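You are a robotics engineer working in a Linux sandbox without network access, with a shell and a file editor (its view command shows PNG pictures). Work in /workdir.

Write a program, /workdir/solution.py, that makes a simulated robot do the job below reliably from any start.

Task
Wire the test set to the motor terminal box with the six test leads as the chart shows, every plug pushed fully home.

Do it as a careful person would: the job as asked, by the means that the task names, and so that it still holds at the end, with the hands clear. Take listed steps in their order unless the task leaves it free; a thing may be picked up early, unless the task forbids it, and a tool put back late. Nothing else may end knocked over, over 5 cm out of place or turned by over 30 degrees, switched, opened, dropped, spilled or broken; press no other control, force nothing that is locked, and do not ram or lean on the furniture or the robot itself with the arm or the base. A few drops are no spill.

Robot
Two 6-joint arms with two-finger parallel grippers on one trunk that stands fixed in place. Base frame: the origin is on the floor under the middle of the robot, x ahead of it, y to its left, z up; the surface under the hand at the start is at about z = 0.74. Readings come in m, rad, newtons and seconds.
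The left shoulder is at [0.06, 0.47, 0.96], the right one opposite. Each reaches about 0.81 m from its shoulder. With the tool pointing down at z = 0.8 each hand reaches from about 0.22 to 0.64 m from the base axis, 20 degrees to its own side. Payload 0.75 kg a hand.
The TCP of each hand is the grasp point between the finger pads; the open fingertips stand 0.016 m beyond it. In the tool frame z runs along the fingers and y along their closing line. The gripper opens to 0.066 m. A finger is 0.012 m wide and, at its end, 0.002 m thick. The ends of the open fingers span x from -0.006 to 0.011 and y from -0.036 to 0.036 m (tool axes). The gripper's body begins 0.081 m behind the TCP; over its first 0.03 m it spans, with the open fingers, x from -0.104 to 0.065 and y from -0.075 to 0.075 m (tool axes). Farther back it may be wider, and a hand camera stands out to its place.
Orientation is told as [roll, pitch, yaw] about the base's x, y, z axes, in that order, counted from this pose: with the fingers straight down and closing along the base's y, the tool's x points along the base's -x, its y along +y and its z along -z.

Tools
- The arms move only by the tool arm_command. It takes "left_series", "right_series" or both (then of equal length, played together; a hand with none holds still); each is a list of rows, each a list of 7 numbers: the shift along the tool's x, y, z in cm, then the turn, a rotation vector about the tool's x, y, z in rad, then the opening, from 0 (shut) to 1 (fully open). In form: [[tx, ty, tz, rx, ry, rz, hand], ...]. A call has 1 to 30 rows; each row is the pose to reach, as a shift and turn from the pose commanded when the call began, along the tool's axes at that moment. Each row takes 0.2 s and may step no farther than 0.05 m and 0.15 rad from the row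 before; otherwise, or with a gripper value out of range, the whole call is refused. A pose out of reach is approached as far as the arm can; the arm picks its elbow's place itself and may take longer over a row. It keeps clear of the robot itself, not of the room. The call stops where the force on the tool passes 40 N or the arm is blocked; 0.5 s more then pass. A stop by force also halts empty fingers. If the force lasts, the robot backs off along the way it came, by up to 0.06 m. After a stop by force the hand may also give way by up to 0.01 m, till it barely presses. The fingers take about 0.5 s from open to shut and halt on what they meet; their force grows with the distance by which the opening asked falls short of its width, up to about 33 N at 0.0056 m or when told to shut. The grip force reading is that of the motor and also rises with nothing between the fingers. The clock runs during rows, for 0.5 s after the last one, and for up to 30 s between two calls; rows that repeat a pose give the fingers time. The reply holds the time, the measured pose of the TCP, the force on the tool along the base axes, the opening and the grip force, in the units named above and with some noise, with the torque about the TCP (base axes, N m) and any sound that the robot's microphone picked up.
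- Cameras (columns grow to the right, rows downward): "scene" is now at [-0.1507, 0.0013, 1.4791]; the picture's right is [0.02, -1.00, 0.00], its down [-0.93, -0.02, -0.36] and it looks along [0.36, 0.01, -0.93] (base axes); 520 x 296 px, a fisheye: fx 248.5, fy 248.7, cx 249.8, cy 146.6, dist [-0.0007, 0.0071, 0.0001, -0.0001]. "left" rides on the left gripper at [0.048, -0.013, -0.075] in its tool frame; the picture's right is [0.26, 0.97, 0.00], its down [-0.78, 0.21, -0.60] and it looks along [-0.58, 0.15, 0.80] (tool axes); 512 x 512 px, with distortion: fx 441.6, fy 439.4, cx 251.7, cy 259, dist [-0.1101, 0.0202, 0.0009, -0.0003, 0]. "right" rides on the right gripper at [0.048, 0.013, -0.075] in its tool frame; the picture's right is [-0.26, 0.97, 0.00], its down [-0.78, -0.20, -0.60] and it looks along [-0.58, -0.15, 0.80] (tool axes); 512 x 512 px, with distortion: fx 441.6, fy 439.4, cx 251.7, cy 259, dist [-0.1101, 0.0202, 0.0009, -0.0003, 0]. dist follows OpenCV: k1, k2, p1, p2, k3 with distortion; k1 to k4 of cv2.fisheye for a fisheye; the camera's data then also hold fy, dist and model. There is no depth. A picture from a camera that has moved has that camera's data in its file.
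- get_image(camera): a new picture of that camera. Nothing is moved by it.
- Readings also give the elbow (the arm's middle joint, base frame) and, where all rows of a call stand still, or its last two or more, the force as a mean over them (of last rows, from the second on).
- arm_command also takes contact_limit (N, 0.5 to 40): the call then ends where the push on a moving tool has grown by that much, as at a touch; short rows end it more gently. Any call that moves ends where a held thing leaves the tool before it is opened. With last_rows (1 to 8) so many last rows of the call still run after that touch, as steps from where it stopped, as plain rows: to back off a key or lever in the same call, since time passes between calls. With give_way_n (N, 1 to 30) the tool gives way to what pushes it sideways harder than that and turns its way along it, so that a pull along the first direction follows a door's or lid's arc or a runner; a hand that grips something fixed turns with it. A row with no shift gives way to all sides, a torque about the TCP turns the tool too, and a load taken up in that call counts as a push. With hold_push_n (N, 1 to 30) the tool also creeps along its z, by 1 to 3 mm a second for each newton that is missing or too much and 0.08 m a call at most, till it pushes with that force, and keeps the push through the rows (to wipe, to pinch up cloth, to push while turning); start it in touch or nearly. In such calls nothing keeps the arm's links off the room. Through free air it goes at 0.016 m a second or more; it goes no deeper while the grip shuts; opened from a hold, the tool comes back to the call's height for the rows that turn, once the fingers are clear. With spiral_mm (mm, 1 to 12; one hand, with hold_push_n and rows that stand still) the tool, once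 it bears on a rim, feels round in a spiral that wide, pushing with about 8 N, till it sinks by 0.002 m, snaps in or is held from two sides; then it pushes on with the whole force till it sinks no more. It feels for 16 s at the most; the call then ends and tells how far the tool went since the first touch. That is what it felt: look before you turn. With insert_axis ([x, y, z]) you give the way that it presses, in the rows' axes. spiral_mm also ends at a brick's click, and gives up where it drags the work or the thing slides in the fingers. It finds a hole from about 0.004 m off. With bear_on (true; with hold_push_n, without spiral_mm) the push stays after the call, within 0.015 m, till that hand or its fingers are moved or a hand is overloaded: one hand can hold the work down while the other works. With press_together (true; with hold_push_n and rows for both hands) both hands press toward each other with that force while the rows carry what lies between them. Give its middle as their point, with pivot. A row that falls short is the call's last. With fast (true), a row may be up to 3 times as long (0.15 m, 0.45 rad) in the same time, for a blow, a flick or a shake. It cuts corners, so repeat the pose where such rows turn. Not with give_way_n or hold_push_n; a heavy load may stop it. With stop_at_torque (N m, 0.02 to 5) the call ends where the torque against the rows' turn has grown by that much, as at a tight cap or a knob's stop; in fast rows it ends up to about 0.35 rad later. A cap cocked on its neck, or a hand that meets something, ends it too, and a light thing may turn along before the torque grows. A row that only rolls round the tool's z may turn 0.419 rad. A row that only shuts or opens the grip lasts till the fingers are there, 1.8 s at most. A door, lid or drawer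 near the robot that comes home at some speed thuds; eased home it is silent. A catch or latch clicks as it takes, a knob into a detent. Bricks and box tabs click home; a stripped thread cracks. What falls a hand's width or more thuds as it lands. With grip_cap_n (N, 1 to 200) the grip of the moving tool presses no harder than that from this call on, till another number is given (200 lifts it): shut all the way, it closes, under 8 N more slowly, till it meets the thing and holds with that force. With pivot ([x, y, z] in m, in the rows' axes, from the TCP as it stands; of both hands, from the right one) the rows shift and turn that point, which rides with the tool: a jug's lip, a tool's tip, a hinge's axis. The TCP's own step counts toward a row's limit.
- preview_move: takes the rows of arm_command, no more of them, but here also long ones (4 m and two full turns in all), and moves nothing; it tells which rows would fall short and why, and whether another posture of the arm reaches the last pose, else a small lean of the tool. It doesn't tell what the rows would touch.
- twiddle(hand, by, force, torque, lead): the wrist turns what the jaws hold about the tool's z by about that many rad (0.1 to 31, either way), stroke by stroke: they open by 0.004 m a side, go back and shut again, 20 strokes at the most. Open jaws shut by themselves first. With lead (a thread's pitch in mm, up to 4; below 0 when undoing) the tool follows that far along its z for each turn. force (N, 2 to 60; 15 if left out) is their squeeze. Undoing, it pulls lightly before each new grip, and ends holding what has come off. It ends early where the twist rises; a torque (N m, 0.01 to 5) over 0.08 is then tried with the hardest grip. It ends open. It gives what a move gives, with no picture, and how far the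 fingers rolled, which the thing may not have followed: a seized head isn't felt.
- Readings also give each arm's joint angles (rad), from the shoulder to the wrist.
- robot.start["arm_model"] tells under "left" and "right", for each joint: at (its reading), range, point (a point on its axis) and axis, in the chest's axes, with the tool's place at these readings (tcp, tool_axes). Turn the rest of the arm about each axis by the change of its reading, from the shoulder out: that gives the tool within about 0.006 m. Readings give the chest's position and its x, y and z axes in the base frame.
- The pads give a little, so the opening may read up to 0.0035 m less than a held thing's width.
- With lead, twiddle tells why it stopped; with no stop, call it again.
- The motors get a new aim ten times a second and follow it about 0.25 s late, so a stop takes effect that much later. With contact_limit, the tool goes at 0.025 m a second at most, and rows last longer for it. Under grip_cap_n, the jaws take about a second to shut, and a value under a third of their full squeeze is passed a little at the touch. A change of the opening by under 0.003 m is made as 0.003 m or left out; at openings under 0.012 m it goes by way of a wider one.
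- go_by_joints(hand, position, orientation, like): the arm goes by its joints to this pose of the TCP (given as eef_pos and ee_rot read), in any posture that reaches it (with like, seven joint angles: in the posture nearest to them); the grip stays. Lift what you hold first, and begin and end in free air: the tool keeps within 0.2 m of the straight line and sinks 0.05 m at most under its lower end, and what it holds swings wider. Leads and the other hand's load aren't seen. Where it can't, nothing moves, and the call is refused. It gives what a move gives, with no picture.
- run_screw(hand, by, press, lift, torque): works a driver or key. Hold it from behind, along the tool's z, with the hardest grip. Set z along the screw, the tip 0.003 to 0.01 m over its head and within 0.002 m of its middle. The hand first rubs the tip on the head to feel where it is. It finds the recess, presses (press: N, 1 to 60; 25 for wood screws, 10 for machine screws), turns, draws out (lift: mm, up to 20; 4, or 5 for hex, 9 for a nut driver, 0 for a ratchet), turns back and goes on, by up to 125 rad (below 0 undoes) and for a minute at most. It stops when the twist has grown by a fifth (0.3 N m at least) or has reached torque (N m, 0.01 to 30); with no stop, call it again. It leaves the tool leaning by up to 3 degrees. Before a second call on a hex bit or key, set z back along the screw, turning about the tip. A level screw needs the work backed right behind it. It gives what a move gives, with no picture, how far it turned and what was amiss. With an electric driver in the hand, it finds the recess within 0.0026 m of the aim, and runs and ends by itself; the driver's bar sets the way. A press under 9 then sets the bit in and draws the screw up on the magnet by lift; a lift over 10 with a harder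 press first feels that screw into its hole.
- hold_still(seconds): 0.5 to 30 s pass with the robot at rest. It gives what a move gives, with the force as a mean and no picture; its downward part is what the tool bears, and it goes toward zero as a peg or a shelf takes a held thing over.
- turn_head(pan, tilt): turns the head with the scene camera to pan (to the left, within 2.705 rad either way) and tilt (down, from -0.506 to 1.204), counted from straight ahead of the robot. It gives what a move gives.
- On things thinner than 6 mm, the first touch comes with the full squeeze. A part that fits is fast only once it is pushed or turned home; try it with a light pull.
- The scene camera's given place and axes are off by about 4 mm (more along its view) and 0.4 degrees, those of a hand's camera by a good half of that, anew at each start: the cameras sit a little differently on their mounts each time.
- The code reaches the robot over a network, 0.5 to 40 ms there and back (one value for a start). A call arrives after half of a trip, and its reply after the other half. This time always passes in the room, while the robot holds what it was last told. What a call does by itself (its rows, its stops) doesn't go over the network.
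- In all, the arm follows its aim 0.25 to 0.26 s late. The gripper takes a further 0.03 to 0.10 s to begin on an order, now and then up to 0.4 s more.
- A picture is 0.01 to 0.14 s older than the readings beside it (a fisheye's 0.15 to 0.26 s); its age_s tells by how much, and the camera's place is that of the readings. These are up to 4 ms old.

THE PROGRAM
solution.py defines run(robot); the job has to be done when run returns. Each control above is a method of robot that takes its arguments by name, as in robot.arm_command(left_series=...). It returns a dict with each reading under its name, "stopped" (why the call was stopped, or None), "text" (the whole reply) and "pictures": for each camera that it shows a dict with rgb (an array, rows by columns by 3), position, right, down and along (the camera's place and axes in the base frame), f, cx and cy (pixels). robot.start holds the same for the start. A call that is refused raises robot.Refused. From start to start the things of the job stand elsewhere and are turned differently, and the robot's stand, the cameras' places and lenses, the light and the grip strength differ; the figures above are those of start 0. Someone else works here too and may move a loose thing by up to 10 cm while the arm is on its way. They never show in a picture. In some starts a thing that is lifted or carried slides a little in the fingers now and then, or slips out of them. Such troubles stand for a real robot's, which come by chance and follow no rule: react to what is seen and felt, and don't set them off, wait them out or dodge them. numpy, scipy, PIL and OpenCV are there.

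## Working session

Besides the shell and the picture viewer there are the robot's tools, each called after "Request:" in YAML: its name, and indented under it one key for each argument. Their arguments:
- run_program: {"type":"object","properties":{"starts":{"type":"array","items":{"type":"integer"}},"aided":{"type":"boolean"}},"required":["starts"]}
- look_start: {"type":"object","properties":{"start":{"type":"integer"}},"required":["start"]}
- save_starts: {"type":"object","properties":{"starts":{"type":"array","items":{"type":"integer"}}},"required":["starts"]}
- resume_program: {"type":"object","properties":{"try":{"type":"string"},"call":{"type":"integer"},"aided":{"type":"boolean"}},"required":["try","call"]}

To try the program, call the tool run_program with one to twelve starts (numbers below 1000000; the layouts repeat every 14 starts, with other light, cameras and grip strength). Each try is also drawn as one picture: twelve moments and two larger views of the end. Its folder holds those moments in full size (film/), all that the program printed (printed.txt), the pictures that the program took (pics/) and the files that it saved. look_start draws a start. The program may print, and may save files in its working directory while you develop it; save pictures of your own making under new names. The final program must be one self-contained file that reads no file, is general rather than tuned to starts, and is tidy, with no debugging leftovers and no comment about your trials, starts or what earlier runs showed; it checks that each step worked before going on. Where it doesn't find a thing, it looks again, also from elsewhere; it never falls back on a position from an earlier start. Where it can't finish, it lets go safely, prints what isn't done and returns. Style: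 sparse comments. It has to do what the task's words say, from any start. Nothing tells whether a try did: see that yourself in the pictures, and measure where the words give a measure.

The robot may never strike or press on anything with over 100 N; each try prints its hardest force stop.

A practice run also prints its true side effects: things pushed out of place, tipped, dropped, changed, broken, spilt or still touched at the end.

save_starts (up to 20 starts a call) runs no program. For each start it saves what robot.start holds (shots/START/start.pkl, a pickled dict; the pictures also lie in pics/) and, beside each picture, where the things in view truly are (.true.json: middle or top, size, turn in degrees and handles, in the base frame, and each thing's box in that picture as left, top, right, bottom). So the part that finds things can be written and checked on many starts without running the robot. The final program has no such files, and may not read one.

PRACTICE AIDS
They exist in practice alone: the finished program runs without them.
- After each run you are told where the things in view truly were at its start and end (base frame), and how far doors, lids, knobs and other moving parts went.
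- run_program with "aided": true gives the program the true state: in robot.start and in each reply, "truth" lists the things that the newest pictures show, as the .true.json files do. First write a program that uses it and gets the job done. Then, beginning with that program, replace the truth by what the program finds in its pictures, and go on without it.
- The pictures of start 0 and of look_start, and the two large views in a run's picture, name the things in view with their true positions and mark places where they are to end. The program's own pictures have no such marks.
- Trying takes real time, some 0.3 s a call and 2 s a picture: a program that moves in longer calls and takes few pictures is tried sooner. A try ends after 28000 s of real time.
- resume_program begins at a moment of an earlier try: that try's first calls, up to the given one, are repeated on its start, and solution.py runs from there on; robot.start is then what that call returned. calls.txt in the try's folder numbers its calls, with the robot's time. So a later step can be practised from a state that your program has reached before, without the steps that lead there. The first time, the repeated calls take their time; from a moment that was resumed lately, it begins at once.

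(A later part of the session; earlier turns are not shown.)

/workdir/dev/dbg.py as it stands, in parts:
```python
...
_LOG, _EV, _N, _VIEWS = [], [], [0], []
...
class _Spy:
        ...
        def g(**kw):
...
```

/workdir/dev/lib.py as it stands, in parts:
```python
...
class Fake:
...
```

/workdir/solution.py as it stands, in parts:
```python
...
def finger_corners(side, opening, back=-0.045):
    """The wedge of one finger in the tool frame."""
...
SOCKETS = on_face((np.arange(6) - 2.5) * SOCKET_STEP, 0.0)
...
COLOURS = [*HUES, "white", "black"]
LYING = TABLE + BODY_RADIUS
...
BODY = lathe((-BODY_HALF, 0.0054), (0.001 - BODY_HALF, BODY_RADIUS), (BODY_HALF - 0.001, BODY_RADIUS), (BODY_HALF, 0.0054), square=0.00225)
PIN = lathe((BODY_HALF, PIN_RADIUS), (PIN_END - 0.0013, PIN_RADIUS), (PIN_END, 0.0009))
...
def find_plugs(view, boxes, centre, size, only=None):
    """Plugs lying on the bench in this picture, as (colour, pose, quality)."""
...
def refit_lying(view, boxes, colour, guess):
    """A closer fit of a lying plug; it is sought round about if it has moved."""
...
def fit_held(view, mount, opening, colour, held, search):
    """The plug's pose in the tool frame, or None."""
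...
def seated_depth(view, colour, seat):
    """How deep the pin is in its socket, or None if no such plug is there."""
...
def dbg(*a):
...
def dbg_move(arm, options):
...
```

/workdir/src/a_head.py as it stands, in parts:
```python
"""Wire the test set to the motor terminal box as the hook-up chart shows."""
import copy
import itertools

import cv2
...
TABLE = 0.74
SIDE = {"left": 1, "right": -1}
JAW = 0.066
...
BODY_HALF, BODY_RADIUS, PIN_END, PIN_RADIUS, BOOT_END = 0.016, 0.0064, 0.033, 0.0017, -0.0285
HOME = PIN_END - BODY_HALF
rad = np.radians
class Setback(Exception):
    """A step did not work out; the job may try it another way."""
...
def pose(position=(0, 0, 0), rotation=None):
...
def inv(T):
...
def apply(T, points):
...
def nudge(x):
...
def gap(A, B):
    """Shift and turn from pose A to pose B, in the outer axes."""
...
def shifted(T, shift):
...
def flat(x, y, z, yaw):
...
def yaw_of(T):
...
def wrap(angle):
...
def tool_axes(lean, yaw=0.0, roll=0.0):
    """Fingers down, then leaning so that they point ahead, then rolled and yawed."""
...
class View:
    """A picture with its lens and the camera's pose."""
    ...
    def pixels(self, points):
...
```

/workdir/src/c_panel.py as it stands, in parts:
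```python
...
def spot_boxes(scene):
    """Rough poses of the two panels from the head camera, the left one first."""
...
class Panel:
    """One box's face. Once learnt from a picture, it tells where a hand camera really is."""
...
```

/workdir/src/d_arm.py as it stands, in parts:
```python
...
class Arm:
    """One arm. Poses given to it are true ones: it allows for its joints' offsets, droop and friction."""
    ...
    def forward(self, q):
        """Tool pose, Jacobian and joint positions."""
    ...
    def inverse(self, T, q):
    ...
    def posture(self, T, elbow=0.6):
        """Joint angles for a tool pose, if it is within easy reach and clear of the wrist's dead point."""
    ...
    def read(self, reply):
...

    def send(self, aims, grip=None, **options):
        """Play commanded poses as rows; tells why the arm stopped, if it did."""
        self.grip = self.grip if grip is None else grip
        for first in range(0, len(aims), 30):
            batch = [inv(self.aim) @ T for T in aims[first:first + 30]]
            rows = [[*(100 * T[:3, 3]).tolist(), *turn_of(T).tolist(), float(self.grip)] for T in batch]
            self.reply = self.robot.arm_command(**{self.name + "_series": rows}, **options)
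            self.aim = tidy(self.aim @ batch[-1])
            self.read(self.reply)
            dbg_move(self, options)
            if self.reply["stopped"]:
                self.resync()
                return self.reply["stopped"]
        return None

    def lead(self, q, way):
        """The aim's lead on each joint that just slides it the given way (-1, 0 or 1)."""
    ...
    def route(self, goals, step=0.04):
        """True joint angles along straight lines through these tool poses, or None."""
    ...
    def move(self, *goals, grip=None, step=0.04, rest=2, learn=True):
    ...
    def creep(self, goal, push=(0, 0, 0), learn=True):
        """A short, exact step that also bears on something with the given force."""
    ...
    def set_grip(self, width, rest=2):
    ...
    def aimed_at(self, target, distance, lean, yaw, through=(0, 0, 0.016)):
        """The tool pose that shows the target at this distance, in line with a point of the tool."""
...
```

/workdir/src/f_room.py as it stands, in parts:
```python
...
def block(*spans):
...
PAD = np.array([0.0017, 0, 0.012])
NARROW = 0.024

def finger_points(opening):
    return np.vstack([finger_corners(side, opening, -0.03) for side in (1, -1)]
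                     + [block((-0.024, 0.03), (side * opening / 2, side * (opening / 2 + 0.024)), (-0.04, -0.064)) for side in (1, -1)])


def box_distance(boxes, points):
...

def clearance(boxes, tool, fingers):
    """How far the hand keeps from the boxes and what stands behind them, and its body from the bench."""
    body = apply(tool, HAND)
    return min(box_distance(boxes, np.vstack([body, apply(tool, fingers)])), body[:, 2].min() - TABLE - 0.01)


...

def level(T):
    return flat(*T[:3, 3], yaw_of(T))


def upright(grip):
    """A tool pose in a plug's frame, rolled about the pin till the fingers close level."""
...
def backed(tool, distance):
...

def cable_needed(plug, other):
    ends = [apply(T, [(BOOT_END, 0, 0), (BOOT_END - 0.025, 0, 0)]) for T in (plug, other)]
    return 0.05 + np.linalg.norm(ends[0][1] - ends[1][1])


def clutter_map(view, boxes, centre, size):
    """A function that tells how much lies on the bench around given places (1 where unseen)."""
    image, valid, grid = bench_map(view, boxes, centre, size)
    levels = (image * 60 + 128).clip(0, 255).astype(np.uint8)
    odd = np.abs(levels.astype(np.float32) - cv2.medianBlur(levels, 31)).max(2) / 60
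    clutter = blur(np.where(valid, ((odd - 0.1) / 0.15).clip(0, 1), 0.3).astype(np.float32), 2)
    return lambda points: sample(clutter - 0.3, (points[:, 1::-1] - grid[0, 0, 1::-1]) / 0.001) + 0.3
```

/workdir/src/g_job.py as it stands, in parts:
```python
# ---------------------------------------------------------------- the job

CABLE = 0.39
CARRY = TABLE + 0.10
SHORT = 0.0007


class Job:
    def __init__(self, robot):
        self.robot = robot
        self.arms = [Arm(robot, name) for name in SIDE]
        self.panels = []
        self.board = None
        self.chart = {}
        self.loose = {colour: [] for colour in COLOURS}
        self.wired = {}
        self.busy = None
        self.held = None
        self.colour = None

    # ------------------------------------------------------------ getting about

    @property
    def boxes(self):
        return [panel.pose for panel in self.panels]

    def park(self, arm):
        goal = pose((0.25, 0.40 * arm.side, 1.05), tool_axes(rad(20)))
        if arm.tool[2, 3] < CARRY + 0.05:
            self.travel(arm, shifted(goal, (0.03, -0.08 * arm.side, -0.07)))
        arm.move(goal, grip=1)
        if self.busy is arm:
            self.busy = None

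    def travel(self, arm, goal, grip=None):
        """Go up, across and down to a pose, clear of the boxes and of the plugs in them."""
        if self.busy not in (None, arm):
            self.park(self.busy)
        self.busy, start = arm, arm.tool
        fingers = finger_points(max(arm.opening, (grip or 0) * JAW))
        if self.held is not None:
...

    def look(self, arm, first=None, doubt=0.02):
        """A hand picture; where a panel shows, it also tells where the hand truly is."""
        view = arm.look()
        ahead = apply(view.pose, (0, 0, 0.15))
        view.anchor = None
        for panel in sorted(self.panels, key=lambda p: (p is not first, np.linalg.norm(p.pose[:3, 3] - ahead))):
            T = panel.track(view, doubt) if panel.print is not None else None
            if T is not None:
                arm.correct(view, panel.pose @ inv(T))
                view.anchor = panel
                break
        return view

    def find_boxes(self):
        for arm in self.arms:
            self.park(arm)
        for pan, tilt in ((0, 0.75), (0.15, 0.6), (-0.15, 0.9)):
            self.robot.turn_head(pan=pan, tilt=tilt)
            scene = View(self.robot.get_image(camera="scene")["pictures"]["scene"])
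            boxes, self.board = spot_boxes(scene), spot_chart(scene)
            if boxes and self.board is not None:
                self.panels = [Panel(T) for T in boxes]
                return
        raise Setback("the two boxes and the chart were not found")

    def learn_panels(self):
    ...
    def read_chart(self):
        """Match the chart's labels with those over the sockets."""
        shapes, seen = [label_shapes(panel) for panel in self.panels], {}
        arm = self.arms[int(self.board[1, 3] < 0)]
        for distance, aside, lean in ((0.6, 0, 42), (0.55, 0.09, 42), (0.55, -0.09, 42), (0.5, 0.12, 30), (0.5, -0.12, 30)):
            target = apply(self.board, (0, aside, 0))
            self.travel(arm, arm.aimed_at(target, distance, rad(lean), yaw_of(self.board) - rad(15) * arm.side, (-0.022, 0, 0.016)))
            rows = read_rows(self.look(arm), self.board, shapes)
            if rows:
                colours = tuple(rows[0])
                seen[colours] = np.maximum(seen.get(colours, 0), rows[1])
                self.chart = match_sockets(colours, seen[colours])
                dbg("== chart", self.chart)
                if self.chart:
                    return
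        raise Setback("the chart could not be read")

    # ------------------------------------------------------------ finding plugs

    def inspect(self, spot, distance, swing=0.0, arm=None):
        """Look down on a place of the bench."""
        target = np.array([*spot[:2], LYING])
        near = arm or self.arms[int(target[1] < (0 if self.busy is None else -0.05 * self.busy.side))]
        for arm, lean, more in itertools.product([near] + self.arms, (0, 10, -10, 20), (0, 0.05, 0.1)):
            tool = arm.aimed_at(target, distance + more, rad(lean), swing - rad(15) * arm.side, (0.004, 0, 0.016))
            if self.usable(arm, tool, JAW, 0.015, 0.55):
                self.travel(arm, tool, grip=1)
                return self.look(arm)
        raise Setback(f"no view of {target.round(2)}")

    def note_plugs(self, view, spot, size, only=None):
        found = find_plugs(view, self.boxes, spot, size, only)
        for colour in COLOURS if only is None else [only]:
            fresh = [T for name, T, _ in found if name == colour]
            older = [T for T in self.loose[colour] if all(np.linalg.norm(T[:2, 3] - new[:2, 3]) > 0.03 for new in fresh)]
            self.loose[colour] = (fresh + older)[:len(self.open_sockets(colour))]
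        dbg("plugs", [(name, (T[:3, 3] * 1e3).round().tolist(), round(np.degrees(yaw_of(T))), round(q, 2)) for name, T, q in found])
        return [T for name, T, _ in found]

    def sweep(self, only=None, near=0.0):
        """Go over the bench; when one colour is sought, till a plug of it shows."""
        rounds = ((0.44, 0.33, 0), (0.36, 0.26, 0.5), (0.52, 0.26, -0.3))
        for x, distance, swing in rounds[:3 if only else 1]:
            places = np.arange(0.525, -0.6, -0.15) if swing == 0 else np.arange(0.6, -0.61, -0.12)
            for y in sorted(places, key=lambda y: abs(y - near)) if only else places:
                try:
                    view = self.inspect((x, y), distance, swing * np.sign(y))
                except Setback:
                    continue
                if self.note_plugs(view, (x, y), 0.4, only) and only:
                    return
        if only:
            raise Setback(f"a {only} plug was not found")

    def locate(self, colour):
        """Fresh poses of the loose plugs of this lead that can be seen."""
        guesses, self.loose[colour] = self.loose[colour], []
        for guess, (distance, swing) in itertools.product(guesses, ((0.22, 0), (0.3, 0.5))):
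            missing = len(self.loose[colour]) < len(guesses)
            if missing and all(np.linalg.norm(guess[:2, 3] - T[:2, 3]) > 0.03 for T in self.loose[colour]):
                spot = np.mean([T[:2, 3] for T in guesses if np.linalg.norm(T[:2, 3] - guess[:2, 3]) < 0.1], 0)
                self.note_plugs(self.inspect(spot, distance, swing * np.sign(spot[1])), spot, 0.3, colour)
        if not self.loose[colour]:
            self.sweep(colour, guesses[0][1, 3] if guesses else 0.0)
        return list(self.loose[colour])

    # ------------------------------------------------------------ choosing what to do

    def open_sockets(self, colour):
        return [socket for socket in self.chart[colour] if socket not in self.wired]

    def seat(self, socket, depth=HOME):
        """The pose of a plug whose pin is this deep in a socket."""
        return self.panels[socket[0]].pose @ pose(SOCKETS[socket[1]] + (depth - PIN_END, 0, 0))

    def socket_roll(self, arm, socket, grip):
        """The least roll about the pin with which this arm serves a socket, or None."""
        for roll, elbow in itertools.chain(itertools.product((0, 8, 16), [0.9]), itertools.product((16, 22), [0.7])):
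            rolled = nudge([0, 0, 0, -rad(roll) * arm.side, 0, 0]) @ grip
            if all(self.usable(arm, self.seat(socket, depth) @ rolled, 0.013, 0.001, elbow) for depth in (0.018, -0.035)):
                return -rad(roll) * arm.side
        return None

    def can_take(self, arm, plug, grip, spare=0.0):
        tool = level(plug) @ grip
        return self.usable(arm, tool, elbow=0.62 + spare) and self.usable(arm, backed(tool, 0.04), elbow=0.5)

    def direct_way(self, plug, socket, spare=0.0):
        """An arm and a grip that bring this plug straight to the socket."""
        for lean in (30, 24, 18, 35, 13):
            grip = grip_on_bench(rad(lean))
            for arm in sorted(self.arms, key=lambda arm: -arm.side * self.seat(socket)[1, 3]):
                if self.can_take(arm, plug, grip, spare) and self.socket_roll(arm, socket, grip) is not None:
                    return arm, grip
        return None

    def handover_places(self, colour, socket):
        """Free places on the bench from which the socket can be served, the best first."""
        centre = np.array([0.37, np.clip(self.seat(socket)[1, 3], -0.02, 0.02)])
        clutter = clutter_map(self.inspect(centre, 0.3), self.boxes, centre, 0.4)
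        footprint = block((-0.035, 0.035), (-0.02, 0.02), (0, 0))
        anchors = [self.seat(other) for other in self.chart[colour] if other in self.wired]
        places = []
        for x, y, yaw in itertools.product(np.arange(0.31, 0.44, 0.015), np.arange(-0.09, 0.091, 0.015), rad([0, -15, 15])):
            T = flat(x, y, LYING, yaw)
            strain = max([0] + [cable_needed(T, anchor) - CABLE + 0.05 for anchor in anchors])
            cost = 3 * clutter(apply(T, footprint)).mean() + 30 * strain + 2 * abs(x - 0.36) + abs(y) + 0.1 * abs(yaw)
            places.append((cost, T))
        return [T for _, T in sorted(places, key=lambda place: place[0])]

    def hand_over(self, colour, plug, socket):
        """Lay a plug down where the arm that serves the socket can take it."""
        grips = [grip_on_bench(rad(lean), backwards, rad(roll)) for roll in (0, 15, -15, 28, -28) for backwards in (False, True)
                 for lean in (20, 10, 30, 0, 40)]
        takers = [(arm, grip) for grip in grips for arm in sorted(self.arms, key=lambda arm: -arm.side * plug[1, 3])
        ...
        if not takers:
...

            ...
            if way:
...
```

```bash
cd /workdir && cp -r src /tmp/src_v1 && python - <<'E'
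s=open('/workdir/src/f_room.py').read()
a=s.index("HAND = "); b=s.index("PAD = ")
s=s[:a]+'''PALM = np.array([[(-0.018, 0.018), (-0.07, 0.07), (-0.09, -0.066)],
                 [(-0.104, -0.05), (-0.025, 0.025), (-0.125, -0.083)],
                 [(0.036, 0.065), (-0.03, 0.03), (-0.095, -0.062)],
                 [(-0.03, 0.03), (-0.04, 0.04), (-0.22, -0.1)]])
HAND = np.vstack([block(*spans) for spans in PALM])
SPINE = np.c_[np.linspace(BOOT_END, BODY_HALF, 6), np.zeros((6, 2))]
CABLE = 0.39
'''+s[b:]
s=s.replace('''def finger_points(opening):''','''@functools.lru_cache(64)
def finger_points(opening):''')
a=s.index("def clearance("); b=s.index("def level(")
s=s[:a]+'''def hand_distance(tool, opening, points):
    local = apply(inv(tool), points)
    x, y, up = local[:, 0], np.abs(local[:, 1]), 0.0165 - local[:, 2]
    fingers = np.max([x - 0.0069 - 0.195 * up, 0.93 * (-x - 0.0036 - 0.39 * up), 0.91 * (y - opening / 2 - 0.0012 - 0.46 * up), -up, up - 0.085], 0)
    return min(fingers.min(), (np.abs(local[:, None] - PALM.mean(2)) - np.ptp(PALM, axis=2) / 2).max(2).min())


def grip_on_bench(lean, along=0.0, backwards=False, roll=0.0):
    """The tool in the frame of a lying plug, with the lower fingertip on the bench."""
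    R = tool_axes(lean, np.pi * backwards, roll)
    tips = np.vstack([finger_corners(side, NARROW)[:4] for side in (1, -1)])
    height = -(tips @ R.T)[:, 2].min() - BODY_RADIUS
    pad = R @ PAD
    return pose((along - pad[0], -pad[1] + (height + pad[2]) * R[1, 2] / R[2, 2], height), R)


'''+s[b:]
s=s.replace('''def cable_needed(''','''def raised(tool, height):
    """Drawn back along the fingers till it is this high."""
    return backed(tool, max(0, height - tool[2, 3]) / max(0.6, -tool[2, 2]))


def cable_needed(''')
s=s.replace('''def clutter_map(''','''def slung(first, second):
    """Points along a lead that is plugged in at these two places."""
    ends = [apply(T, SPINE[0]) for T in (first, second)]
    half, angle = (ends[1] - ends[0]) / 2, np.linspace(0, np.pi, 40)[:, None]
    depth = np.sqrt(max(2 * (CABLE / np.pi) ** 2 - half @ half, 0))
    return np.vstack([apply(first, SPINE), apply(second, SPINE), ends[0] + half * (1 - np.cos(angle)) - first[:3, 0] * depth * np.sin(angle)])


def cover(plug, lead):
    """Above 0 where a plugged-in lead would be in the way of taking this plug."""
    room = np.where(np.arange(len(lead)) < 2 * len(SPINE), 0.042, 0.022)
    return max(0, (1 - np.linalg.norm(lead[:, :2] - plug[:2, 3], axis=1) / room).max())


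def clutter_map(''')
open('/workdir/src/f_room.py','w').write(s)
s=open('/workdir/src/a_head.py').read()
s=s.replace("import copy\nimport itertools","import copy\nimport functools\nimport itertools")
open('/workdir/src/a_head.py','w').write(s)
s=open('/workdir/src/d_arm.py').read()
s=s.replace('''            self.reply = self.robot.arm_command(**{self.name + "_series": rows}, **options)
''','''            try:
                self.reply = self.robot.arm_command(**{self.name + "_series": rows})
            except self.robot.Refused as refusal:
                raise Setback(f"a move was refused: {refusal}")
''').replace("def send(self, aims, grip=None, **options):","def send(self, aims, grip=None):").replace("dbg_move(self, options)","dbg_move(self, {})")
open('/workdir/src/d_arm.py','w').write(s)

old=open('/workdir/src/g_job.py').read()
keep=old[old.index("    def look(self, arm, first=None"):old.index("    # ------------------------------------------------------------ finding plugs")]
keep=keep.replace("((0.6, 0, 42), (0.55, 0.09, 42), (0.55, -0.09, 42), (0.5, 0.12, 30), (0.5, -0.12, 30))","((0.62, -0.02, 42), (0.55, -0.1, 42), (0.55, 0.09, 42), (0.5, -0.13, 30), (0.5, 0.12, 30))")
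keep=keep.replace("    def find_boxes(self):","    # ------------------------------------------------------------ the boxes and the chart\n\n    def find_boxes(self):")
head='''# ---------------------------------------------------------------- the job

CARRY, ALOFT = TABLE + 0.11, TABLE + 0.135
SHORT = 0.0007


class Job:
    """A socket is (panel, place), both counted from the left."""

    def __init__(self, robot):
        self.robot = robot
        self.arms = [Arm(robot, name) for name in SIDE]
        self.panels = []
        self.board = None
        self.chart = {}
        self.loose = {colour: [] for colour in COLOURS}
        self.misses = dict.fromkeys(COLOURS, 0)
        self.moves = dict.fromkeys(COLOURS, 0)
        self.wired = {}
        self.busy = None
        self.held = None
        self.colour = None

    # ------------------------------------------------------------ getting about

    @property
    def boxes(self):
        return [panel.pose for panel in self.panels]

    def seat(self, socket, depth=HOME):
        """The pose of a plug whose pin is this deep in a socket."""
        return self.panels[socket[0]].pose @ pose(SOCKETS[socket[1]] + (depth - PIN_END, 0, 0))

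    def clearance(self, tool, opening, load=(), but=None):
        """How far the hand keeps from the boxes, the plugs in them and what stands behind, and its body from the bench."""
        body = apply(tool, HAND)
        room = [box_distance(self.boxes, np.vstack([body, apply(tool, np.vstack([finger_points(opening), *load]))])), body[:, 2].min() - TABLE - 0.01]
        plugs = [apply(self.seat(socket), SPINE) for socket in self.wired if socket != but]
        return min(room + [hand_distance(tool, opening, np.vstack(plugs)) - BODY_RADIUS] if plugs else room)

    def usable(self, arm, tool, opening=NARROW, margin=0.004, elbow=0.65, but=None):
        return self.clearance(tool, opening, but=but) > margin and arm.posture(tool, elbow) is not None

    def travel(self, arm, goal, opening=None):
        """Go up along the fingers, across over the cables and down to a pose."""
        if self.busy not in (None, arm):
            self.park(self.busy)
        self.busy, start = arm, arm.tool
        floor, load, step = (ALOFT, (), 0.04) if self.held is None else (CARRY, [apply(self.held, PIN[-16::4])], 0.025)
        if opening and opening > arm.opening + 0.01 and start[2, 3] < floor - 0.015:
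            arm.move(raised(start, floor), step=0.025, rest=0, learn=False)
            start = arm.tool
        width = opening or arm.opening
        least = min(0.01, *(self.clearance(T, width, load) - 0.002 for T in (start, goal)))
        for more, back in ((0, 0), (0, 0.03), (0.03, 0.05), (0.06, 0), (0.06, 0.08), (0.12, 0.03)):
            over = [shifted(raised(T, floor), (-back, 0, np.clip(floor + more - T[2, 3], 0, more))) for T in (start, goal)]
            stops = [raised(start, floor), *over, raised(goal, floor), goal]
            stops = [T for T, last in zip(stops, [start] + stops) if not np.allclose(T, last)] or [goal]
            path = arm.route(stops, 0.02)
            if path and min(self.clearance(arm.forward(q)[0], width, load) for q in path) >= least:
                return arm.move(*stops, grip=opening and min(1.0, opening / JAW), step=step)
        raise Setback(f"no clear way to {goal[:3, 3].round(2)}")

    def park(self, arm):
        goal = pose((0.25, 0.40 * arm.side, 1.05), tool_axes(rad(20)))
        if arm.tool[2, 3] < ALOFT + 0.05:
            self.busy = arm
            self.travel(arm, shifted(goal, (0.03, -0.08 * arm.side, -0.07)), JAW)
        arm.move(goal, grip=1)
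        if self.busy is arm:
            self.busy = None

'''
tail='''    # ------------------------------------------------------------ finding plugs

    def inspect(self, spot, distance, swing=0.0, panel=None):
        """Look down on a place of the bench."""
        target = np.array([*spot[:2], LYING])
        near = self.arms[int(target[1] < (0 if self.busy is None else -0.05 * self.busy.side))]
        for arm, lean, more in itertools.product([near] + self.arms, (0, 10, -10, 20, 30), (0, 0.03, 0.06, 0.1)):
            tool = arm.aimed_at(target, distance + more, rad(lean), swing - rad(15) * arm.side, (0.004, 0, 0.016))
            if tool[2, 3] > ALOFT - 0.01 and self.usable(arm, tool, JAW, 0.015, 0.55):
                self.travel(arm, tool, JAW)
                return self.look(arm, panel)
        raise Setback(f"no view of {target.round(2)}")

    def open_sockets(self, colour):
        return [socket for socket in self.chart[colour] if socket not in self.wired]

    def plugs(self, colour):
        """The loose plugs of a lead as last seen, the left one first."""
        return sorted((T for _, T in self.loose[colour]), key=lambda T: -T[1, 3])

    def note_plugs(self, view, spot, size, colour):
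        """Tells whether all loose plugs of this lead are known now."""
        seated = [view.pixels(self.seat(socket)[:3, 3]) for socket in self.chart[colour] if socket in self.wired]
        fresh = [plug for plug in find_plugs(view, self.boxes, spot, size, colour)
                 if all(np.linalg.norm(view.pixels(plug[1][:3, 3]) - uv) > 20 for uv in seated)]
        same = lambda one, other: np.linalg.norm(one[1][:2, 3] - other[1][:2, 3]) < 0.03
        older = [old for old in self.loose[colour] if not any(same(old, new) and new[0] > old[0] for new in fresh)]
        fresh = [new for new in fresh if not any(same(old, new) for old in older)]
        wanted = len(self.open_sockets(colour))
        self.loose[colour] = sorted(fresh + older, key=lambda plug: -plug[0])[:wanted]
        dbg("plugs", colour, [((T[:2, 3] * 1e3).round().tolist(), round(np.degrees(yaw_of(T))), round(q, 2)) for q, T in self.loose[colour]])
        return len(self.loose[colour]) == wanted

    def sweep(self):
        for y in np.arange(0.525, -0.6, -0.15):
            with contextlib.suppress(Setback):
                view = self.inspect((0.44, y), 0.33)
                for colour in COLOURS:
                    self.note_plugs(view, (0.44, y), 0.4, colour)

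    def locate(self, colour):
        """Fresh poses of the loose plugs of this lead, sought where they were and then ever farther off."""
        guesses, self.loose[colour] = [T[:2, 3] for T in self.plugs(colour)], []
        spots = [np.mean([other for other in guesses if np.linalg.norm(other - guess) < 0.1], 0) for guess in guesses]
        spots = [spot for k, spot in enumerate(spots) if k == 0 or not np.allclose(spot, spots[0])]
        grid = [np.array([x, y]) for k, x in enumerate((0.32, 0.42, 0.52)) for y in np.arange(-0.55 + 0.07 * (k % 2), 0.6, 0.14)]
        ends = spots + [self.seat(socket)[:2, 3] for socket in self.chart[colour] if socket in self.wired]
        grid.sort(key=lambda spot: min([np.linalg.norm(spot - end) for end in ends], default=0))
        looks = [(spot, distance, swing) for distance, swing in ((0.24, 0), (0.31, 0.45), (0.27, -0.45)) for spot in spots]
        for k, (spot, distance, swing) in enumerate(looks + [(spot, 0.3, 0) for spot in grid]):
            if self.loose[colour] and k >= len(looks) + 8:
                break
            if k < len(looks) and any(np.linalg.norm(T[:2, 3] - spot) < 0.02 for T in self.plugs(colour)):
                continue
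            with contextlib.suppress(Setback):
                if self.note_plugs(self.inspect(spot, distance, swing * np.sign(spot[1])), spot, 0.36, colour):
                    break
        if not self.loose[colour]:
            raise Setback(f"a {colour} plug was not found")
        return self.plugs(colour)

    # ------------------------------------------------------------ choosing what to do

    def socket_roll(self, arm, socket, grip, strict=True):
        """The least roll about the pin with which this arm serves a socket, or None."""
        choices = [(0, 0.9), (8, 0.9), (16, 0.9), (16, 0.7), (22, 0.7)] + ([] if strict else [(22, 0.5), (30, 0.5), (-10, 0.5)])
        for roll, elbow in choices:
            rolled = nudge([0, 0, 0, -rad(roll) * arm.side, 0, 0]) @ grip
            if all(self.usable(arm, self.seat(socket, depth) @ rolled, 0.013, 0.001, elbow, socket) for depth in (0.018, -0.035)):
                return -rad(roll) * arm.side
        return None

    def can_take(self, arm, plug, grip, spare=0.0):
        tool = level(plug) @ grip
        return self.usable(arm, tool, elbow=0.62 + spare) and self.usable(arm, backed(tool, 0.04), elbow=0.5)

    def grips(self, colour, leans):
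        """Leans and places along the body to take a plug by; after a miss, others come first."""
        misses = self.misses[colour]
        places = np.roll([0, -0.007, 0.003], -(misses // 2))
        return [(rad(lean), along) for along in places for lean in np.roll(leans, -2 * misses)]

    def servers(self, colour, socket):
        """Arms and grips that serve a socket; first those that still do if the plug tilts a little."""
        ways = []
        for lean, along in self.grips(colour, (30, 24, 18, 35, 13)):
            for arm in sorted(self.arms, key=lambda arm: -arm.side * self.seat(socket)[1, 3]):
                if self.socket_roll(arm, socket, grip_on_bench(lean, along)) is not None:
                    tight = any(self.socket_roll(arm, socket, grip_on_bench(lean + tilt, along), False) is None for tilt in (0.08, -0.08))
                    ways.append((tight, arm, grip_on_bench(lean, along)))
        return [way[1:] for way in sorted(ways, key=lambda way: way[0])]

    def takers(self, colour, plug):
        """A few arms and grips that lift this plug at all."""
        grips = (grip_on_bench(lean, along, backwards, rad(roll)) for roll in (0, 15, -15, 28, -28) for backwards in (False, True)
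                 for lean, along in self.grips(colour, (22, 30, 10, 36, 0)))
        ways = ((arm, grip) for grip in grips for arm in sorted(self.arms, key=lambda arm: -arm.side * plug[1, 3]) if self.can_take(arm, plug, grip))
        return list(itertools.islice(ways, 8))

    def lead_paths(self, coming=None):
        return [slung(*map(self.seat, self.chart[colour])) for colour in COLOURS if colour == coming or not self.open_sockets(colour)]

    def other_end(self, colour, plug):
        ends = [self.seat(socket) for socket in self.chart[colour] if socket in self.wired] or self.plugs(colour)
        return next((T for T in ends if T is not plug), None)

    def lay_elsewhere(self, colour, plug, goal, servers=(), coming=None):
        """Lay a plug on a free place near the goal, best one from which a server can take it."""
        takers, other, paths = self.takers(colour, plug), self.other_end(colour, plug), self.lead_paths(coming)
        if not takers:
            raise Setback(f"the {colour} plug is out of reach")
        clutter = clutter_map(self.inspect(goal, 0.3), self.boxes, goal, 0.4)
        footprint, places = block((-0.035, 0.035), (-0.02, 0.02), (0, 0)), []
        for x, y, yaw in itertools.product(np.arange(0.31, 0.46, 0.02), goal[1] + np.arange(-0.12, 0.121, 0.015), rad([0, -20, 20, -50, 50, -90, 90])):
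            T = flat(x, y, LYING, yaw)
            cost = 3 * clutter(apply(T, footprint)).mean() + 3 * abs(x - goal[0]) + 4 * abs(y - goal[1]) + 0.3 * yaw ** 2
            cost += sum(cover(T, path) for path in paths) + (np.linalg.norm(T[:2, 3] - plug[:2, 3]) < 0.025)
            if other is not None:
                cost += 12 * max(0, cable_needed(T, other) - CABLE + 0.02)
                cost += 10 * max(0, 0.04 - (y - other[1, 3]) * np.sign(plug[1, 3] - other[1, 3])) * (len(self.loose[colour]) > 1)
            places.append((cost, T))
        best = (np.inf, None)
        for cost, T in sorted(places, key=lambda place: place[0]):
            if cost > best[0]:
                break
            way = next((way for way in takers if self.can_take(way[0], T, way[1])), None)
            if way:
                rests = [T, T @ flat(0.012, 0.012, 0, 0.35), T @ flat(0.012, -0.012, 0, -0.35)] if servers else []
                cost += sum(0.25 for rest in rests if not any(self.can_take(arm, rest, grip) for arm, grip in servers[:4]))
                best = min(best, (cost, (*way, T)), key=lambda choice: choice[0])
        if best[1] is None:
            raise Setback(f"no place to lay the {colour} plug")
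        arm, grip, place = best[1]
        dbg("== lay", colour, arm.name, plug[:2, 3], round(np.degrees(yaw_of(plug))), "to", place[:2, 3], round(np.degrees(yaw_of(place))), best[0])
        self.moves[colour] += 1
        self.pick(arm, colour, plug, grip)
        self.put_down(arm, place, grip)

    def covered(self, colour):
        """The loose plugs of other leads that this lead would lie over."""
        path = slung(*map(self.seat, self.chart[colour]))
        return [(other, T) for other in COLOURS if other != colour for T in self.plugs(other) if cover(T, path) > 0]

    def make_way(self, colour):
        """Move aside what this lead would cover."""
        for other in [other for other, _ in self.covered(colour)]:
            try:
                self.locate(other)
                for plug in [T for name, T in self.covered(colour) if name == other][:1]:
                    self.lay_elsewhere(other, plug, (plug[0, 3] - 0.05, plug[1, 3]), coming=colour)
            except Setback as setback:
                self.recover(other, setback)

    def advance(self, colour):
        """Bring one plug of this lead a step further. Its left end stays the left one, so that the cable gets no coil."""
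        plugs, sockets = self.locate(colour), self.open_sockets(colour)
        across = [self.seat(socket)[1, 3] for socket in sockets]
        if len(plugs) == 2:
            faults = [max(0, side * (other[1, 3] - y) + 0.025) + max(0, cable_needed(self.seat(socket), other) - CABLE)
                      + 0.03 * (cover(other, slung(*map(self.seat, sockets))[len(SPINE) * k:][:len(SPINE)]) > 0)
                      for k, (side, other, socket, y) in enumerate(zip((1, -1), plugs[::-1], sockets, across))]
            ready = [k for k in np.argsort(faults) if faults[k] < 0.015 + 0.02 * self.moves[colour] ** 2]
            pairs = [(plugs[k], sockets[k]) for k in ready]
            leader = int(plugs[0][1, 3] + plugs[1][1, 3] > sum(across))
        else:
            pairs = [(plugs[0], min(sockets, key=lambda socket: abs(self.seat(socket)[1, 3] - plugs[0][1, 3])))]
        for plug, socket in pairs:
            for arm, grip in self.servers(colour, socket):
                if self.can_take(arm, plug, grip):
                    dbg("== direct", colour, arm.name, plug[:2, 3], round(np.degrees(yaw_of(plug))), socket)
                    self.pick(arm, colour, plug, grip)
                    return self.plug_in(arm, socket)
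        plug, socket = pairs[0] if pairs else (plugs[leader], sockets[leader])
        y = np.clip(self.seat(socket)[1, 3], -0.02, 0.02)
        if not pairs:
            side, other = 1 - 2 * leader, plugs[1 - leader][1, 3]
            y = np.clip(side * max(side * y, side * across[1 - leader] + 0.05), other - 0.3, other + 0.3)
        self.lay_elsewhere(colour, plug, (0.34, y), self.servers(colour, socket))

    # ------------------------------------------------------------ taking and laying down

    def line_up(self, arm, colour, plug, grip):
        """Bring the fingers close over a lying plug, following it if it has moved; tells the pose to take it in."""
        self.travel(arm, backed(level(plug) @ grip, 0.04), NARROW)
        for _ in range(5):
            seen = refit_lying(self.look(arm), self.boxes, colour, plug)
            if seen is None:
                raise Setback(f"the {colour} plug is not where it was")
            moved, plug = np.linalg.norm(seen[:2, 3] - plug[:2, 3]), seen
            dbg("hover", plug[:3, 3] * 1e3, np.degrees(yaw_of(plug)), moved)
            tool = level(plug) @ grip
            off = (inv(tool) @ arm.tool)[:3, 3]
            if self.clearance(tool, NARROW) < 0.001 or moved > 0.01 and not self.can_take(arm, plug, grip, -0.1):
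                raise Setback(f"the {colour} plug cannot be taken that way")
            if np.linalg.norm(off[:2]) < 0.003 and off[2] > -0.026:
                break
            if moved > 0.025:
                self.travel(arm, backed(tool, 0.04))
            else:
                arm.move(backed(tool, 0.018 if moved < 0.01 else 0.04), step=0.015)
        return tool

    def pick(self, arm, colour, plug, grip):
        tool = self.line_up(arm, colour, plug, grip)
        for sink in (0.002, 0.0055, 0.009):
            height = arm.tool[2, 3]
            arm.move(shifted(tool, (0, 0, -sink)), step=0.008, learn=False)
            dbg("landed", gap(tool, arm.tool)[:3] * 1e3)
            if arm.tool[2, 3] > min(height - 0.0015, tool[2, 3] - sink + 0.003):
                break
        if arm.tool[2, 3] > tool[2, 3] + 0.007:
            raise Setback(f"the fingers did not get down beside the {colour} plug")
        arm.set_grip(0, 3)
        if not 0.009 < arm.opening < 0.0142:
            arm.set_grip(NARROW)
            raise Setback(f"the fingers did not close on the {colour} plug alone")
        self.colour, self.held = colour, inv(upright(grip))
        self.loose[colour] = [known for known in self.loose[colour] if known[1] is not plug]
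        arm.move(backed(tool, 0.015), backed(tool, 0.05), step=0.012)
        self.watch(arm, fresh=True)

    def watch(self, arm, panel=None, doubt=0.02, fresh=False):
        """See how the plug sits in the fingers; tells the picture."""
        view = self.look(arm, panel, doubt)
        held = fit_held(view, arm.mount, arm.opening, self.colour, self.held, fresh) if arm.opening > 0.008 else None
        if held is None:
            raise Setback(f"the {self.colour} plug is no longer seen in the fingers")
        self.held = held
        return view

    def put_down(self, arm, place, grip):
        axes = (place @ grip)[:3, :3]
        tool = pose(place[:3, 3] - axes @ self.held[:3, 3], axes)
        self.travel(arm, shifted(tool, (0, 0, 0.025)))
        self.look(arm)
        tips = np.vstack([finger_corners(side, arm.opening)[:4] for side in (1, -1)])
        sink = apply(tool, np.vstack([tips, apply(self.held, BODY)]))[:, 2].min() - TABLE
        arm.move(shifted(tool, (0, 0, -sink - 0.001)), step=0.008, learn=False)
        self.let_go(arm)
        arm.move(backed(arm.tool, 0.05), step=0.015, rest=0, learn=False)

    def let_go(self, arm):
        self.loose[self.colour].insert(0, (1.0, level(arm.tool @ self.held)))
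        self.held = None
        arm.set_grip(NARROW)

    def recover(self, colour, setback):
        """After a setback: lay down what is held and get the hand up."""
        dbg("!! setback", setback)
        self.misses[colour] += 1
        arm = self.busy
        if self.held is not None and arm.opening > 0.004:
            with contextlib.suppress(Setback):
                here = arm.tool @ self.held
                if box_distance(self.boxes, apply(here, PIN)) < 0.03 and here[2, 3] > LYING + 0.02:
                    arm.move(shifted(arm.tool, -0.03 * here[:3, 0]), step=0.012)
                grip = upright(inv(self.held))
                places = (flat(x, here[1, 3], LYING, yaw) for x in (0.35, 0.39, 0.43) for yaw in (0, yaw_of(here)))
                place = next((T for T in places if self.can_take(arm, T, grip, -0.1)), None)
                if place is not None:
                    self.put_down(arm, place, grip)
        if self.held is not None:
            self.let_go(arm)
        if arm is not None and arm.tool[2, 3] < ALOFT - 0.02:
            with contextlib.suppress(Setback):
                arm.move(raised(arm.tool, ALOFT), step=0.02, learn=False)

    # ------------------------------------------------------------ plugging in

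    def plug_in(self, arm, socket):
        panel, hole = self.panels[socket[0]], self.seat(socket, 0) @ pose((PIN_END, 0, 0))

        def lined_up(depth):
            grip = upright(inv(self.held))
            roll = self.socket_roll(arm, socket, grip, False)
            if roll is None:
                raise Setback(f"the {self.colour} plug sits askew in the fingers")
            return self.seat(socket, depth) @ nudge([0, 0, 0, roll, 0, 0]) @ grip

        def tip():
            view = self.watch(arm, panel, 0.004)
            return apply(inv(hole) @ view.pose @ inv(arm.mount) @ self.held, (PIN_END, 0, 0))

        def tip_at(place):
            return pose(apply(hole, place) - axes @ apply(self.held, (PIN_END, 0, 0)), axes)

        self.travel(arm, shifted(lined_up(-0.045), (0, 0, 0.012)))
        for rise in (0.03, 0.06, None):
            if self.watch(arm, panel).anchor is panel:
                break
            if rise is None:
                raise Setback("the panel is hidden")
            arm.move(shifted(lined_up(-0.045 - rise), (0, 0, rise)), step=0.02)
        for attempt in range(5):
            arm.move(lined_up(-0.026), step=0.012)
            self.watch(arm, panel, 0.01)
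            axes = lined_up(0)[:3, :3]
            aside = np.array([(0, 0, 0), (0, 0, 1), (0, 0, -1), (0, 1, 0), (0, -1, 0)][attempt]) * 0.0013
            for depth in (-0.018, -0.011, -0.005, -0.001):
                arm.creep(tip_at(aside + (depth, 0, 0)))
                at = tip()
                dbg("tip", depth, at * 1e3)
            for tries in range(8):
                miss = (aside - at) * (0, 1, 1)
                if at[0] > 0.0035 or np.linalg.norm(miss) > 0.005:
                    break
                beyond = miss * min(1, 0.0004 * tries / (np.linalg.norm(miss) + 1e-6))
                push = hole[:3, :3] @ (800 * beyond + (1.5 + 0.4 * tries, 0, 0))
                arm.creep(tip_at(aside + beyond + (at[0] + 0.002, 0, 0)), push, learn=False)
                at = tip()
                dbg("feel", tries, at * 1e3, arm.force)
            if at[0] > 0.0035 and np.linalg.norm(at[1:]) < 0.0025:
                return self.seat_fully(arm, socket)
        raise Setback(f"the {self.colour} plug did not find its socket")

    def push_home(self, arm, socket, least):
        """Push straight, ever harder, till the plug is down to its shoulder and goes no farther."""
        seat = self.seat(socket, 0)
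        depth = (inv(seat) @ arm.tool @ self.held)[0, 3]
        for force in (7, 13, 18, 22, 25, 28, 31, 34):
            stopped = arm.creep(shifted(arm.tool, seat[:3, 0] * np.clip(HOME - depth, 0, 0.003)), seat[:3, 0] * force, learn=False)
            self.look(arm, self.panels[socket[0]], 0.004)
            before, depth = depth, (inv(seat) @ arm.tool @ self.held)[0, 3]
            dbg("push", force, depth * 1e3, arm.force)
            if stopped or depth > HOME + 0.005 or force >= least and depth > HOME - 0.0012 and depth - before < 0.0005:
                break
        arm.creep(arm.tool, learn=False)

    def seat_fully(self, arm, socket):
        """Push the held plug home, let go and see that it is."""
        for least in (22, 28, 34):
            self.push_home(arm, socket, least)
            arm.set_grip(NARROW)
            self.held, self.wired[socket] = None, self.colour
            depth = seated_depth(self.look(arm, self.panels[socket[0]]), self.colour, self.seat(socket))
            dbg("== seated", self.colour, socket, depth)
            if depth is None or depth > HOME - SHORT or least == 34:
                break
            self.take_seated(arm, socket, depth)
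        arm.move(backed(arm.tool, 0.05), step=0.015, rest=0, learn=False)
        if depth is None:
            self.verify(socket)

    def take_seated(self, arm, socket, depth):
        arm.set_grip(0, 3)
        if not 0.009 < arm.opening < 0.0155:
            arm.set_grip(NARROW)
            raise Setback(f"the fingers did not close on the seated {self.wired[socket]} plug")
        self.colour, self.held = self.wired.pop(socket), inv(arm.tool) @ self.seat(socket, depth)

    def depth_from_above(self, socket):
        """The deepest that a socket's plug is seen to sit, or None if it isn't seen."""
        panel, depths = self.panels[socket[0]], []
        for swing in (0, 0.4, -0.4):
            view = self.inspect(apply(self.seat(socket), (0.005, 0, 0)), 0.24, swing, panel)
            depth = seated_depth(view, self.wired[socket], self.seat(socket)) if view.anchor is panel else None
            depths += [] if depth is None else [depth]
            if depths and depths[0] > HOME - SHORT / 2:
                break
        dbg("== check", self.wired[socket], socket, np.array(depths) * 1e3)
        return np.median(depths) if depths else None

    def verify(self, socket):
        """Tells whether this socket's plug is home. If not, it is pushed in again, or noted as loose."""
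        colour, panel, depth = self.wired[socket], self.panels[socket[0]], self.depth_from_above(socket)
        if depth is not None and depth > HOME - SHORT:
            return True
        for arm, grip in self.servers(colour, socket)[:1]:
            grip = nudge([0, 0, 0, self.socket_roll(arm, socket, grip), 0, 0]) @ grip
            self.travel(arm, backed(self.seat(socket) @ grip, 0.03), NARROW)
            closer = seated_depth(self.look(arm, panel), colour, self.seat(socket))
            if depth is None and closer is None:
                del self.wired[socket]
                self.loose[colour].insert(0, (1.0, level(self.seat(socket, -0.02))))
                raise Setback(f"the {colour} plug is not in its socket")
            if depth is None and closer > HOME - SHORT:
                return True
            depth = depth if closer is None else min(closer, HOME)
            for distance in (0.015, 0):
                arm.move(backed(self.seat(socket, depth) @ grip, distance), step=0.008)
                self.look(arm, panel)
            self.take_seated(arm, socket, depth)
            self.seat_fully(arm, socket)
        return False

    # ------------------------------------------------------------ the whole

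    def hindrance(self, colour):
        """Leads that lie in the middle, and that will cover few others, come first."""
        middle = np.mean([box[1, 3] for box in self.boxes]) / 2
        return 0.04 * len(self.covered(colour)) + abs(np.mean([T[1, 3] for T in self.plugs(colour)] or [1]) - middle)

    def connect(self, colour):
        self.make_way(colour)
        for _ in range(10):
            if self.open_sockets(colour):
                try:
                    self.advance(colour)
                except Setback as setback:
                    self.recover(colour, setback)

    def wire(self):
        """Tells the sockets whose plug was seen to be home at the end."""
        self.find_boxes()
        self.learn_panels()
        self.read_chart()
        self.sweep()
        for _ in range(4):
            waiting = [colour for colour in COLOURS if self.open_sockets(colour)]
            while waiting:
                waiting.sort(key=self.hindrance)
                self.connect(waiting.pop(0))
            home = []
            for socket, colour in sorted(self.wired.items()):
                try:
                    home += [socket] * self.verify(socket)
                except Setback as setback:
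                    self.recover(colour, setback)
            dbg("== home", len(home))
            if len(home) == 2 * len(COLOURS):
                break
        return home


def run(robot):
    job = Job(robot)
    try:
        home = job.wire()
        for colour, sockets in job.chart.items():
            if not set(sockets) <= set(home):
                print(f"Not done: the {colour} lead is not fully home at both ends.")
    except Setback as setback:
        print(f"Not done: {setback}.")
    for arm in job.arms:
        with contextlib.suppress(Setback):
            job.park(arm)
'''
open('/workdir/src/g_job.py','w').write(head+keep+tail)
s=open('/workdir/src/a_head.py').read()
s=s.replace("import copy\n","import contextlib\nimport copy\n")
open('/workdir/src/a_head.py','w').write(s)
E
python dev/build.py dev; python -m pyflakes solution.py 2>&1 | head
```

```text
1680 lines
python3.13: No module named pyflakes
```

```bash
cd /workdir && cat > dev/dry.py <<'E'
exec(open('/workdir/dev/lib.py').read())
import sys,time
from multiprocessing import Pool
CH={"red": [(0, 0), (1, 1)], "yellow": [(0, 1), (1, 0)], "blue": [(0, 2), (1, 3)], "green": [(0, 3), (1, 2)], "white": [(0, 4), (1, 5)], "black": [(0, 5), (1, 4)]}
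def layout(i):
    seen={}; leads={}
    for f in glob.glob(f'shots/{i}/pics/*.true.json'):
        d=json.load(open(f))
        for t in (d if isinstance(d,list) else d.get('things',d)):
            if t['name'].endswith('plug'): seen[(t['name'].split()[0],tuple(np.round(t['centre'],3)))]=flat(t['centre'][0]+0.003,t['centre'][1],LYING,rad(t['yaw']+90))@pose((-0.0085,0,0))
            if t['name'].endswith('lead'): leads[t['name'].split()[0]]=t
    rng=np.random.default_rng(i); W={c:[T for k,T in seen.items() if k[0]==c] for c in COLOURS}
    for c in COLOURS:
        m=np.array(leads[c]['centre']) if c in leads else np.array([0.38,0.4 if c=='blue' else -0.4,0])
        if not W[c]: a=rng.uniform(-0.6,0.6); W[c]=[flat(m[0],m[1],LYING,a)@pose((0.125,0.034,0))]
        if len(W[c])==1: T=W[c][0]; W[c].append(T@pose((0,0.068*np.sign(apply(inv(T),m)[1]),0)))
    B=spot_boxes(View(Fake(i).start['pictures']['scene']))
    mid=np.mean([b[1,3] for b in B]); return W,[flat(0.537,mid+s*0.136,0.795,0) for s in (1,-1)]
def sim(i):
    global find_plugs,refit_lying,fit_held,seated_depth,clutter_map
    _LOG.clear(); W,B=layout(i); J=Job(Fake(i)); S=dict(held=None,rows=0); t0=time.time()
    J.panels=[Panel(b) for b in B]; J.chart=CH
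    def send(a,aims,grip=None):
        a.grip=a.grip if grip is None else grip; S['rows']+=len(aims)+2.5; a.aim=aims[-1]; a.force=np.zeros(3)
        if a.grip==0 and S['held'] is None:
            c,k=min(((c,k) for c in W for k in (0,1)),key=lambda p:np.linalg.norm(W[p[0]][p[1]][:3,3]-a.tool[:3,3])); S['held']=(c,k,inv(a.tool)@W[c][k])
        if a.grip>0 and S['held'] is not None:
            c,k,_=S['held']; S['held']=None
            if W[c][k][2,3]<0.77: W[c][k]=flat(*W[c][k][:2,3],LYING,yaw_of(W[c][k]))
        a.opening=max(a.grip*JAW,0.0117)
    def place(a,q):
        a.q=q
        if S['held']:
            c,k,H=S['held']; W[c][k]=a.tool@H; o=W[c][1-k]; ex=cable_needed(W[c][k],o)-CABLE
            if ex>0.015:
                if o[2,3]>0.77: dbg('!! taut',c,ex)
                else: d=(W[c][k]-o)[:2,3]; d/=np.linalg.norm(d); W[c][1-k]=flat(*(o[:2,3]+d*ex),LYING,yaw_of(o)+min(1,ex/0.08)*wrap(np.arctan2(-d[1],-d[0])-yaw_of(o))); dbg('!! drag',c,ex)
    def move(a,*goals,grip=None,step=0.04,rest=2,learn=True):
        p=a.route(goals,step)
        if p is None: raise Setback('cannot reach')
        place(a,p[-1]); send(a,[a.aim]*(len(p)+rest),grip)
    def creep(a,goal,push=(0,0,0),learn=True):
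        if np.linalg.norm(push)>6 and S['held']:
            tip=apply(goal@S['held'][2],(BODY_HALF,0,0)); goal=shifted(goal,(min(0,0.537-tip[0]),0,0))
        place(a,a.inverse(goal,a.q)[0]); send(a,[a.aim]*4)
    class V:
        def pixels(s,p): return np.array(p)[:2]*3000
    def look(j,a,first=None,doubt=0): v=V(); v.anchor=first; v.pose=a.tool@a.mount; return v
    Arm.send,Arm.move,Arm.creep,Job.look=send,move,creep,look
    for n in ('find_boxes','learn_panels','read_chart'): setattr(Job,n,lambda s:None)
    find_plugs=lambda v,b,c,size,col:[(0.9,T.copy()) for T in W[col] if T[2,3]<0.77 and abs(T[1,3]-c[1])<0.09 and abs(T[0,3]-c[0])<0.18]
    refit_lying=lambda v,b,c,g:min(W[c],key=lambda T:np.linalg.norm(T[:3,3]-g[:3,3]))
    fit_held=lambda *a:S['held'][2]
    seated_depth=lambda v,c,seat:HOME
    clutter_map=lambda *a:(lambda p:np.zeros(len(p)))
    for a in J.arms: J.park(a)
    home=J.wire()
    L=[l[4:] for l in _LOG if ('==' in l or '!!' in l) and 'seated' not in l and 'check' not in l]
    short=' '.join((l.split()[2][:3].upper() if 'direct' in l else l.split()[2][:3] if 'lay' in l else '<'+l+'>') for l in L)
    return f'{i} mid {B[0][1,3]-0.136:.2f} sim {S["rows"]*0.2:.0f}s cpu {time.time()-t0:.0f}s: {short}',L
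if __name__=='__main__':
    ids=[int(a) for a in sys.argv[1:]] or range(14)
    with Pool(2) as p:
        for s,L in p.imap(sim,ids):
            print(s[:600])
            if len(ids)==1: print('\n'.join(L[:45]))
E
time OMP_NUM_THREADS=1 python dev/dry.py 2>&1 | tail -30
```

```text
0 mid 0.00 sim 862s cpu 14s: red yel BLA BLA whi whi RED RED yel YEL YEL whi WHI WHI gre GRE GRE blu blu BLU blu BLU <== home 12>
1 mid -0.00 sim 799s cpu 12s: whi bla RED RED yel BLA BLA yel YEL YEL whi WHI WHI gre <!! drag green 0.02234> GRE GRE blu BLU blu BLU <== home 12>
2 mid -0.00 sim 789s cpu 12s: whi whi RED RED yel BLA BLA yel YEL YEL whi WHI WHI blu BLU blu BLU gre GRE GRE <== home 12>
3 mid -0.05 sim 764s cpu 9s: bla RED red RED yel BLA BLA whi WHI WHI yel YEL YEL blu BLU BLU gre GRE GRE <== home 12>
4 mid -0.10 sim 942s cpu 31s: YEL yel YEL gre gre BLA BLA GRE GRE red RED RED whi whi whi whi WHI whi WHI blu blu blu BLU blu BLU <== home 12>
multiprocessing.pool.RemoteTraceback: 
"""
Traceback (most recent call last):
  File "/workdir/dev/dry.py", line 21, in sim
    _LOG.clear(); W,B=layout(i); J=Job(Fake(i)); S=dict(held=None,rows=0); t0=time.time()
                      ~~~~~~^^^
  File "/workdir/dev/dry.py", line 18, in layout
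    mid=np.mean([b[1,3] for b in B]); return W,[flat(0.537,mid+s*0.136,0.795,0) for s in (1,-1)]
                                 ^
TypeError: 'NoneType' object is not iterable
"""

The above exception was the direct cause of the following exception:

Traceback (most recent call last):
  File "/workdir/dev/dry.py", line 64, in <module>
    for s,L in p.imap(sim,ids):
               ~~~~~~^^^^^^^^^
TypeError: 'NoneType' object is not iterable
real	0m59.658s
user	1m57.449s
sys	0m0.158s
```

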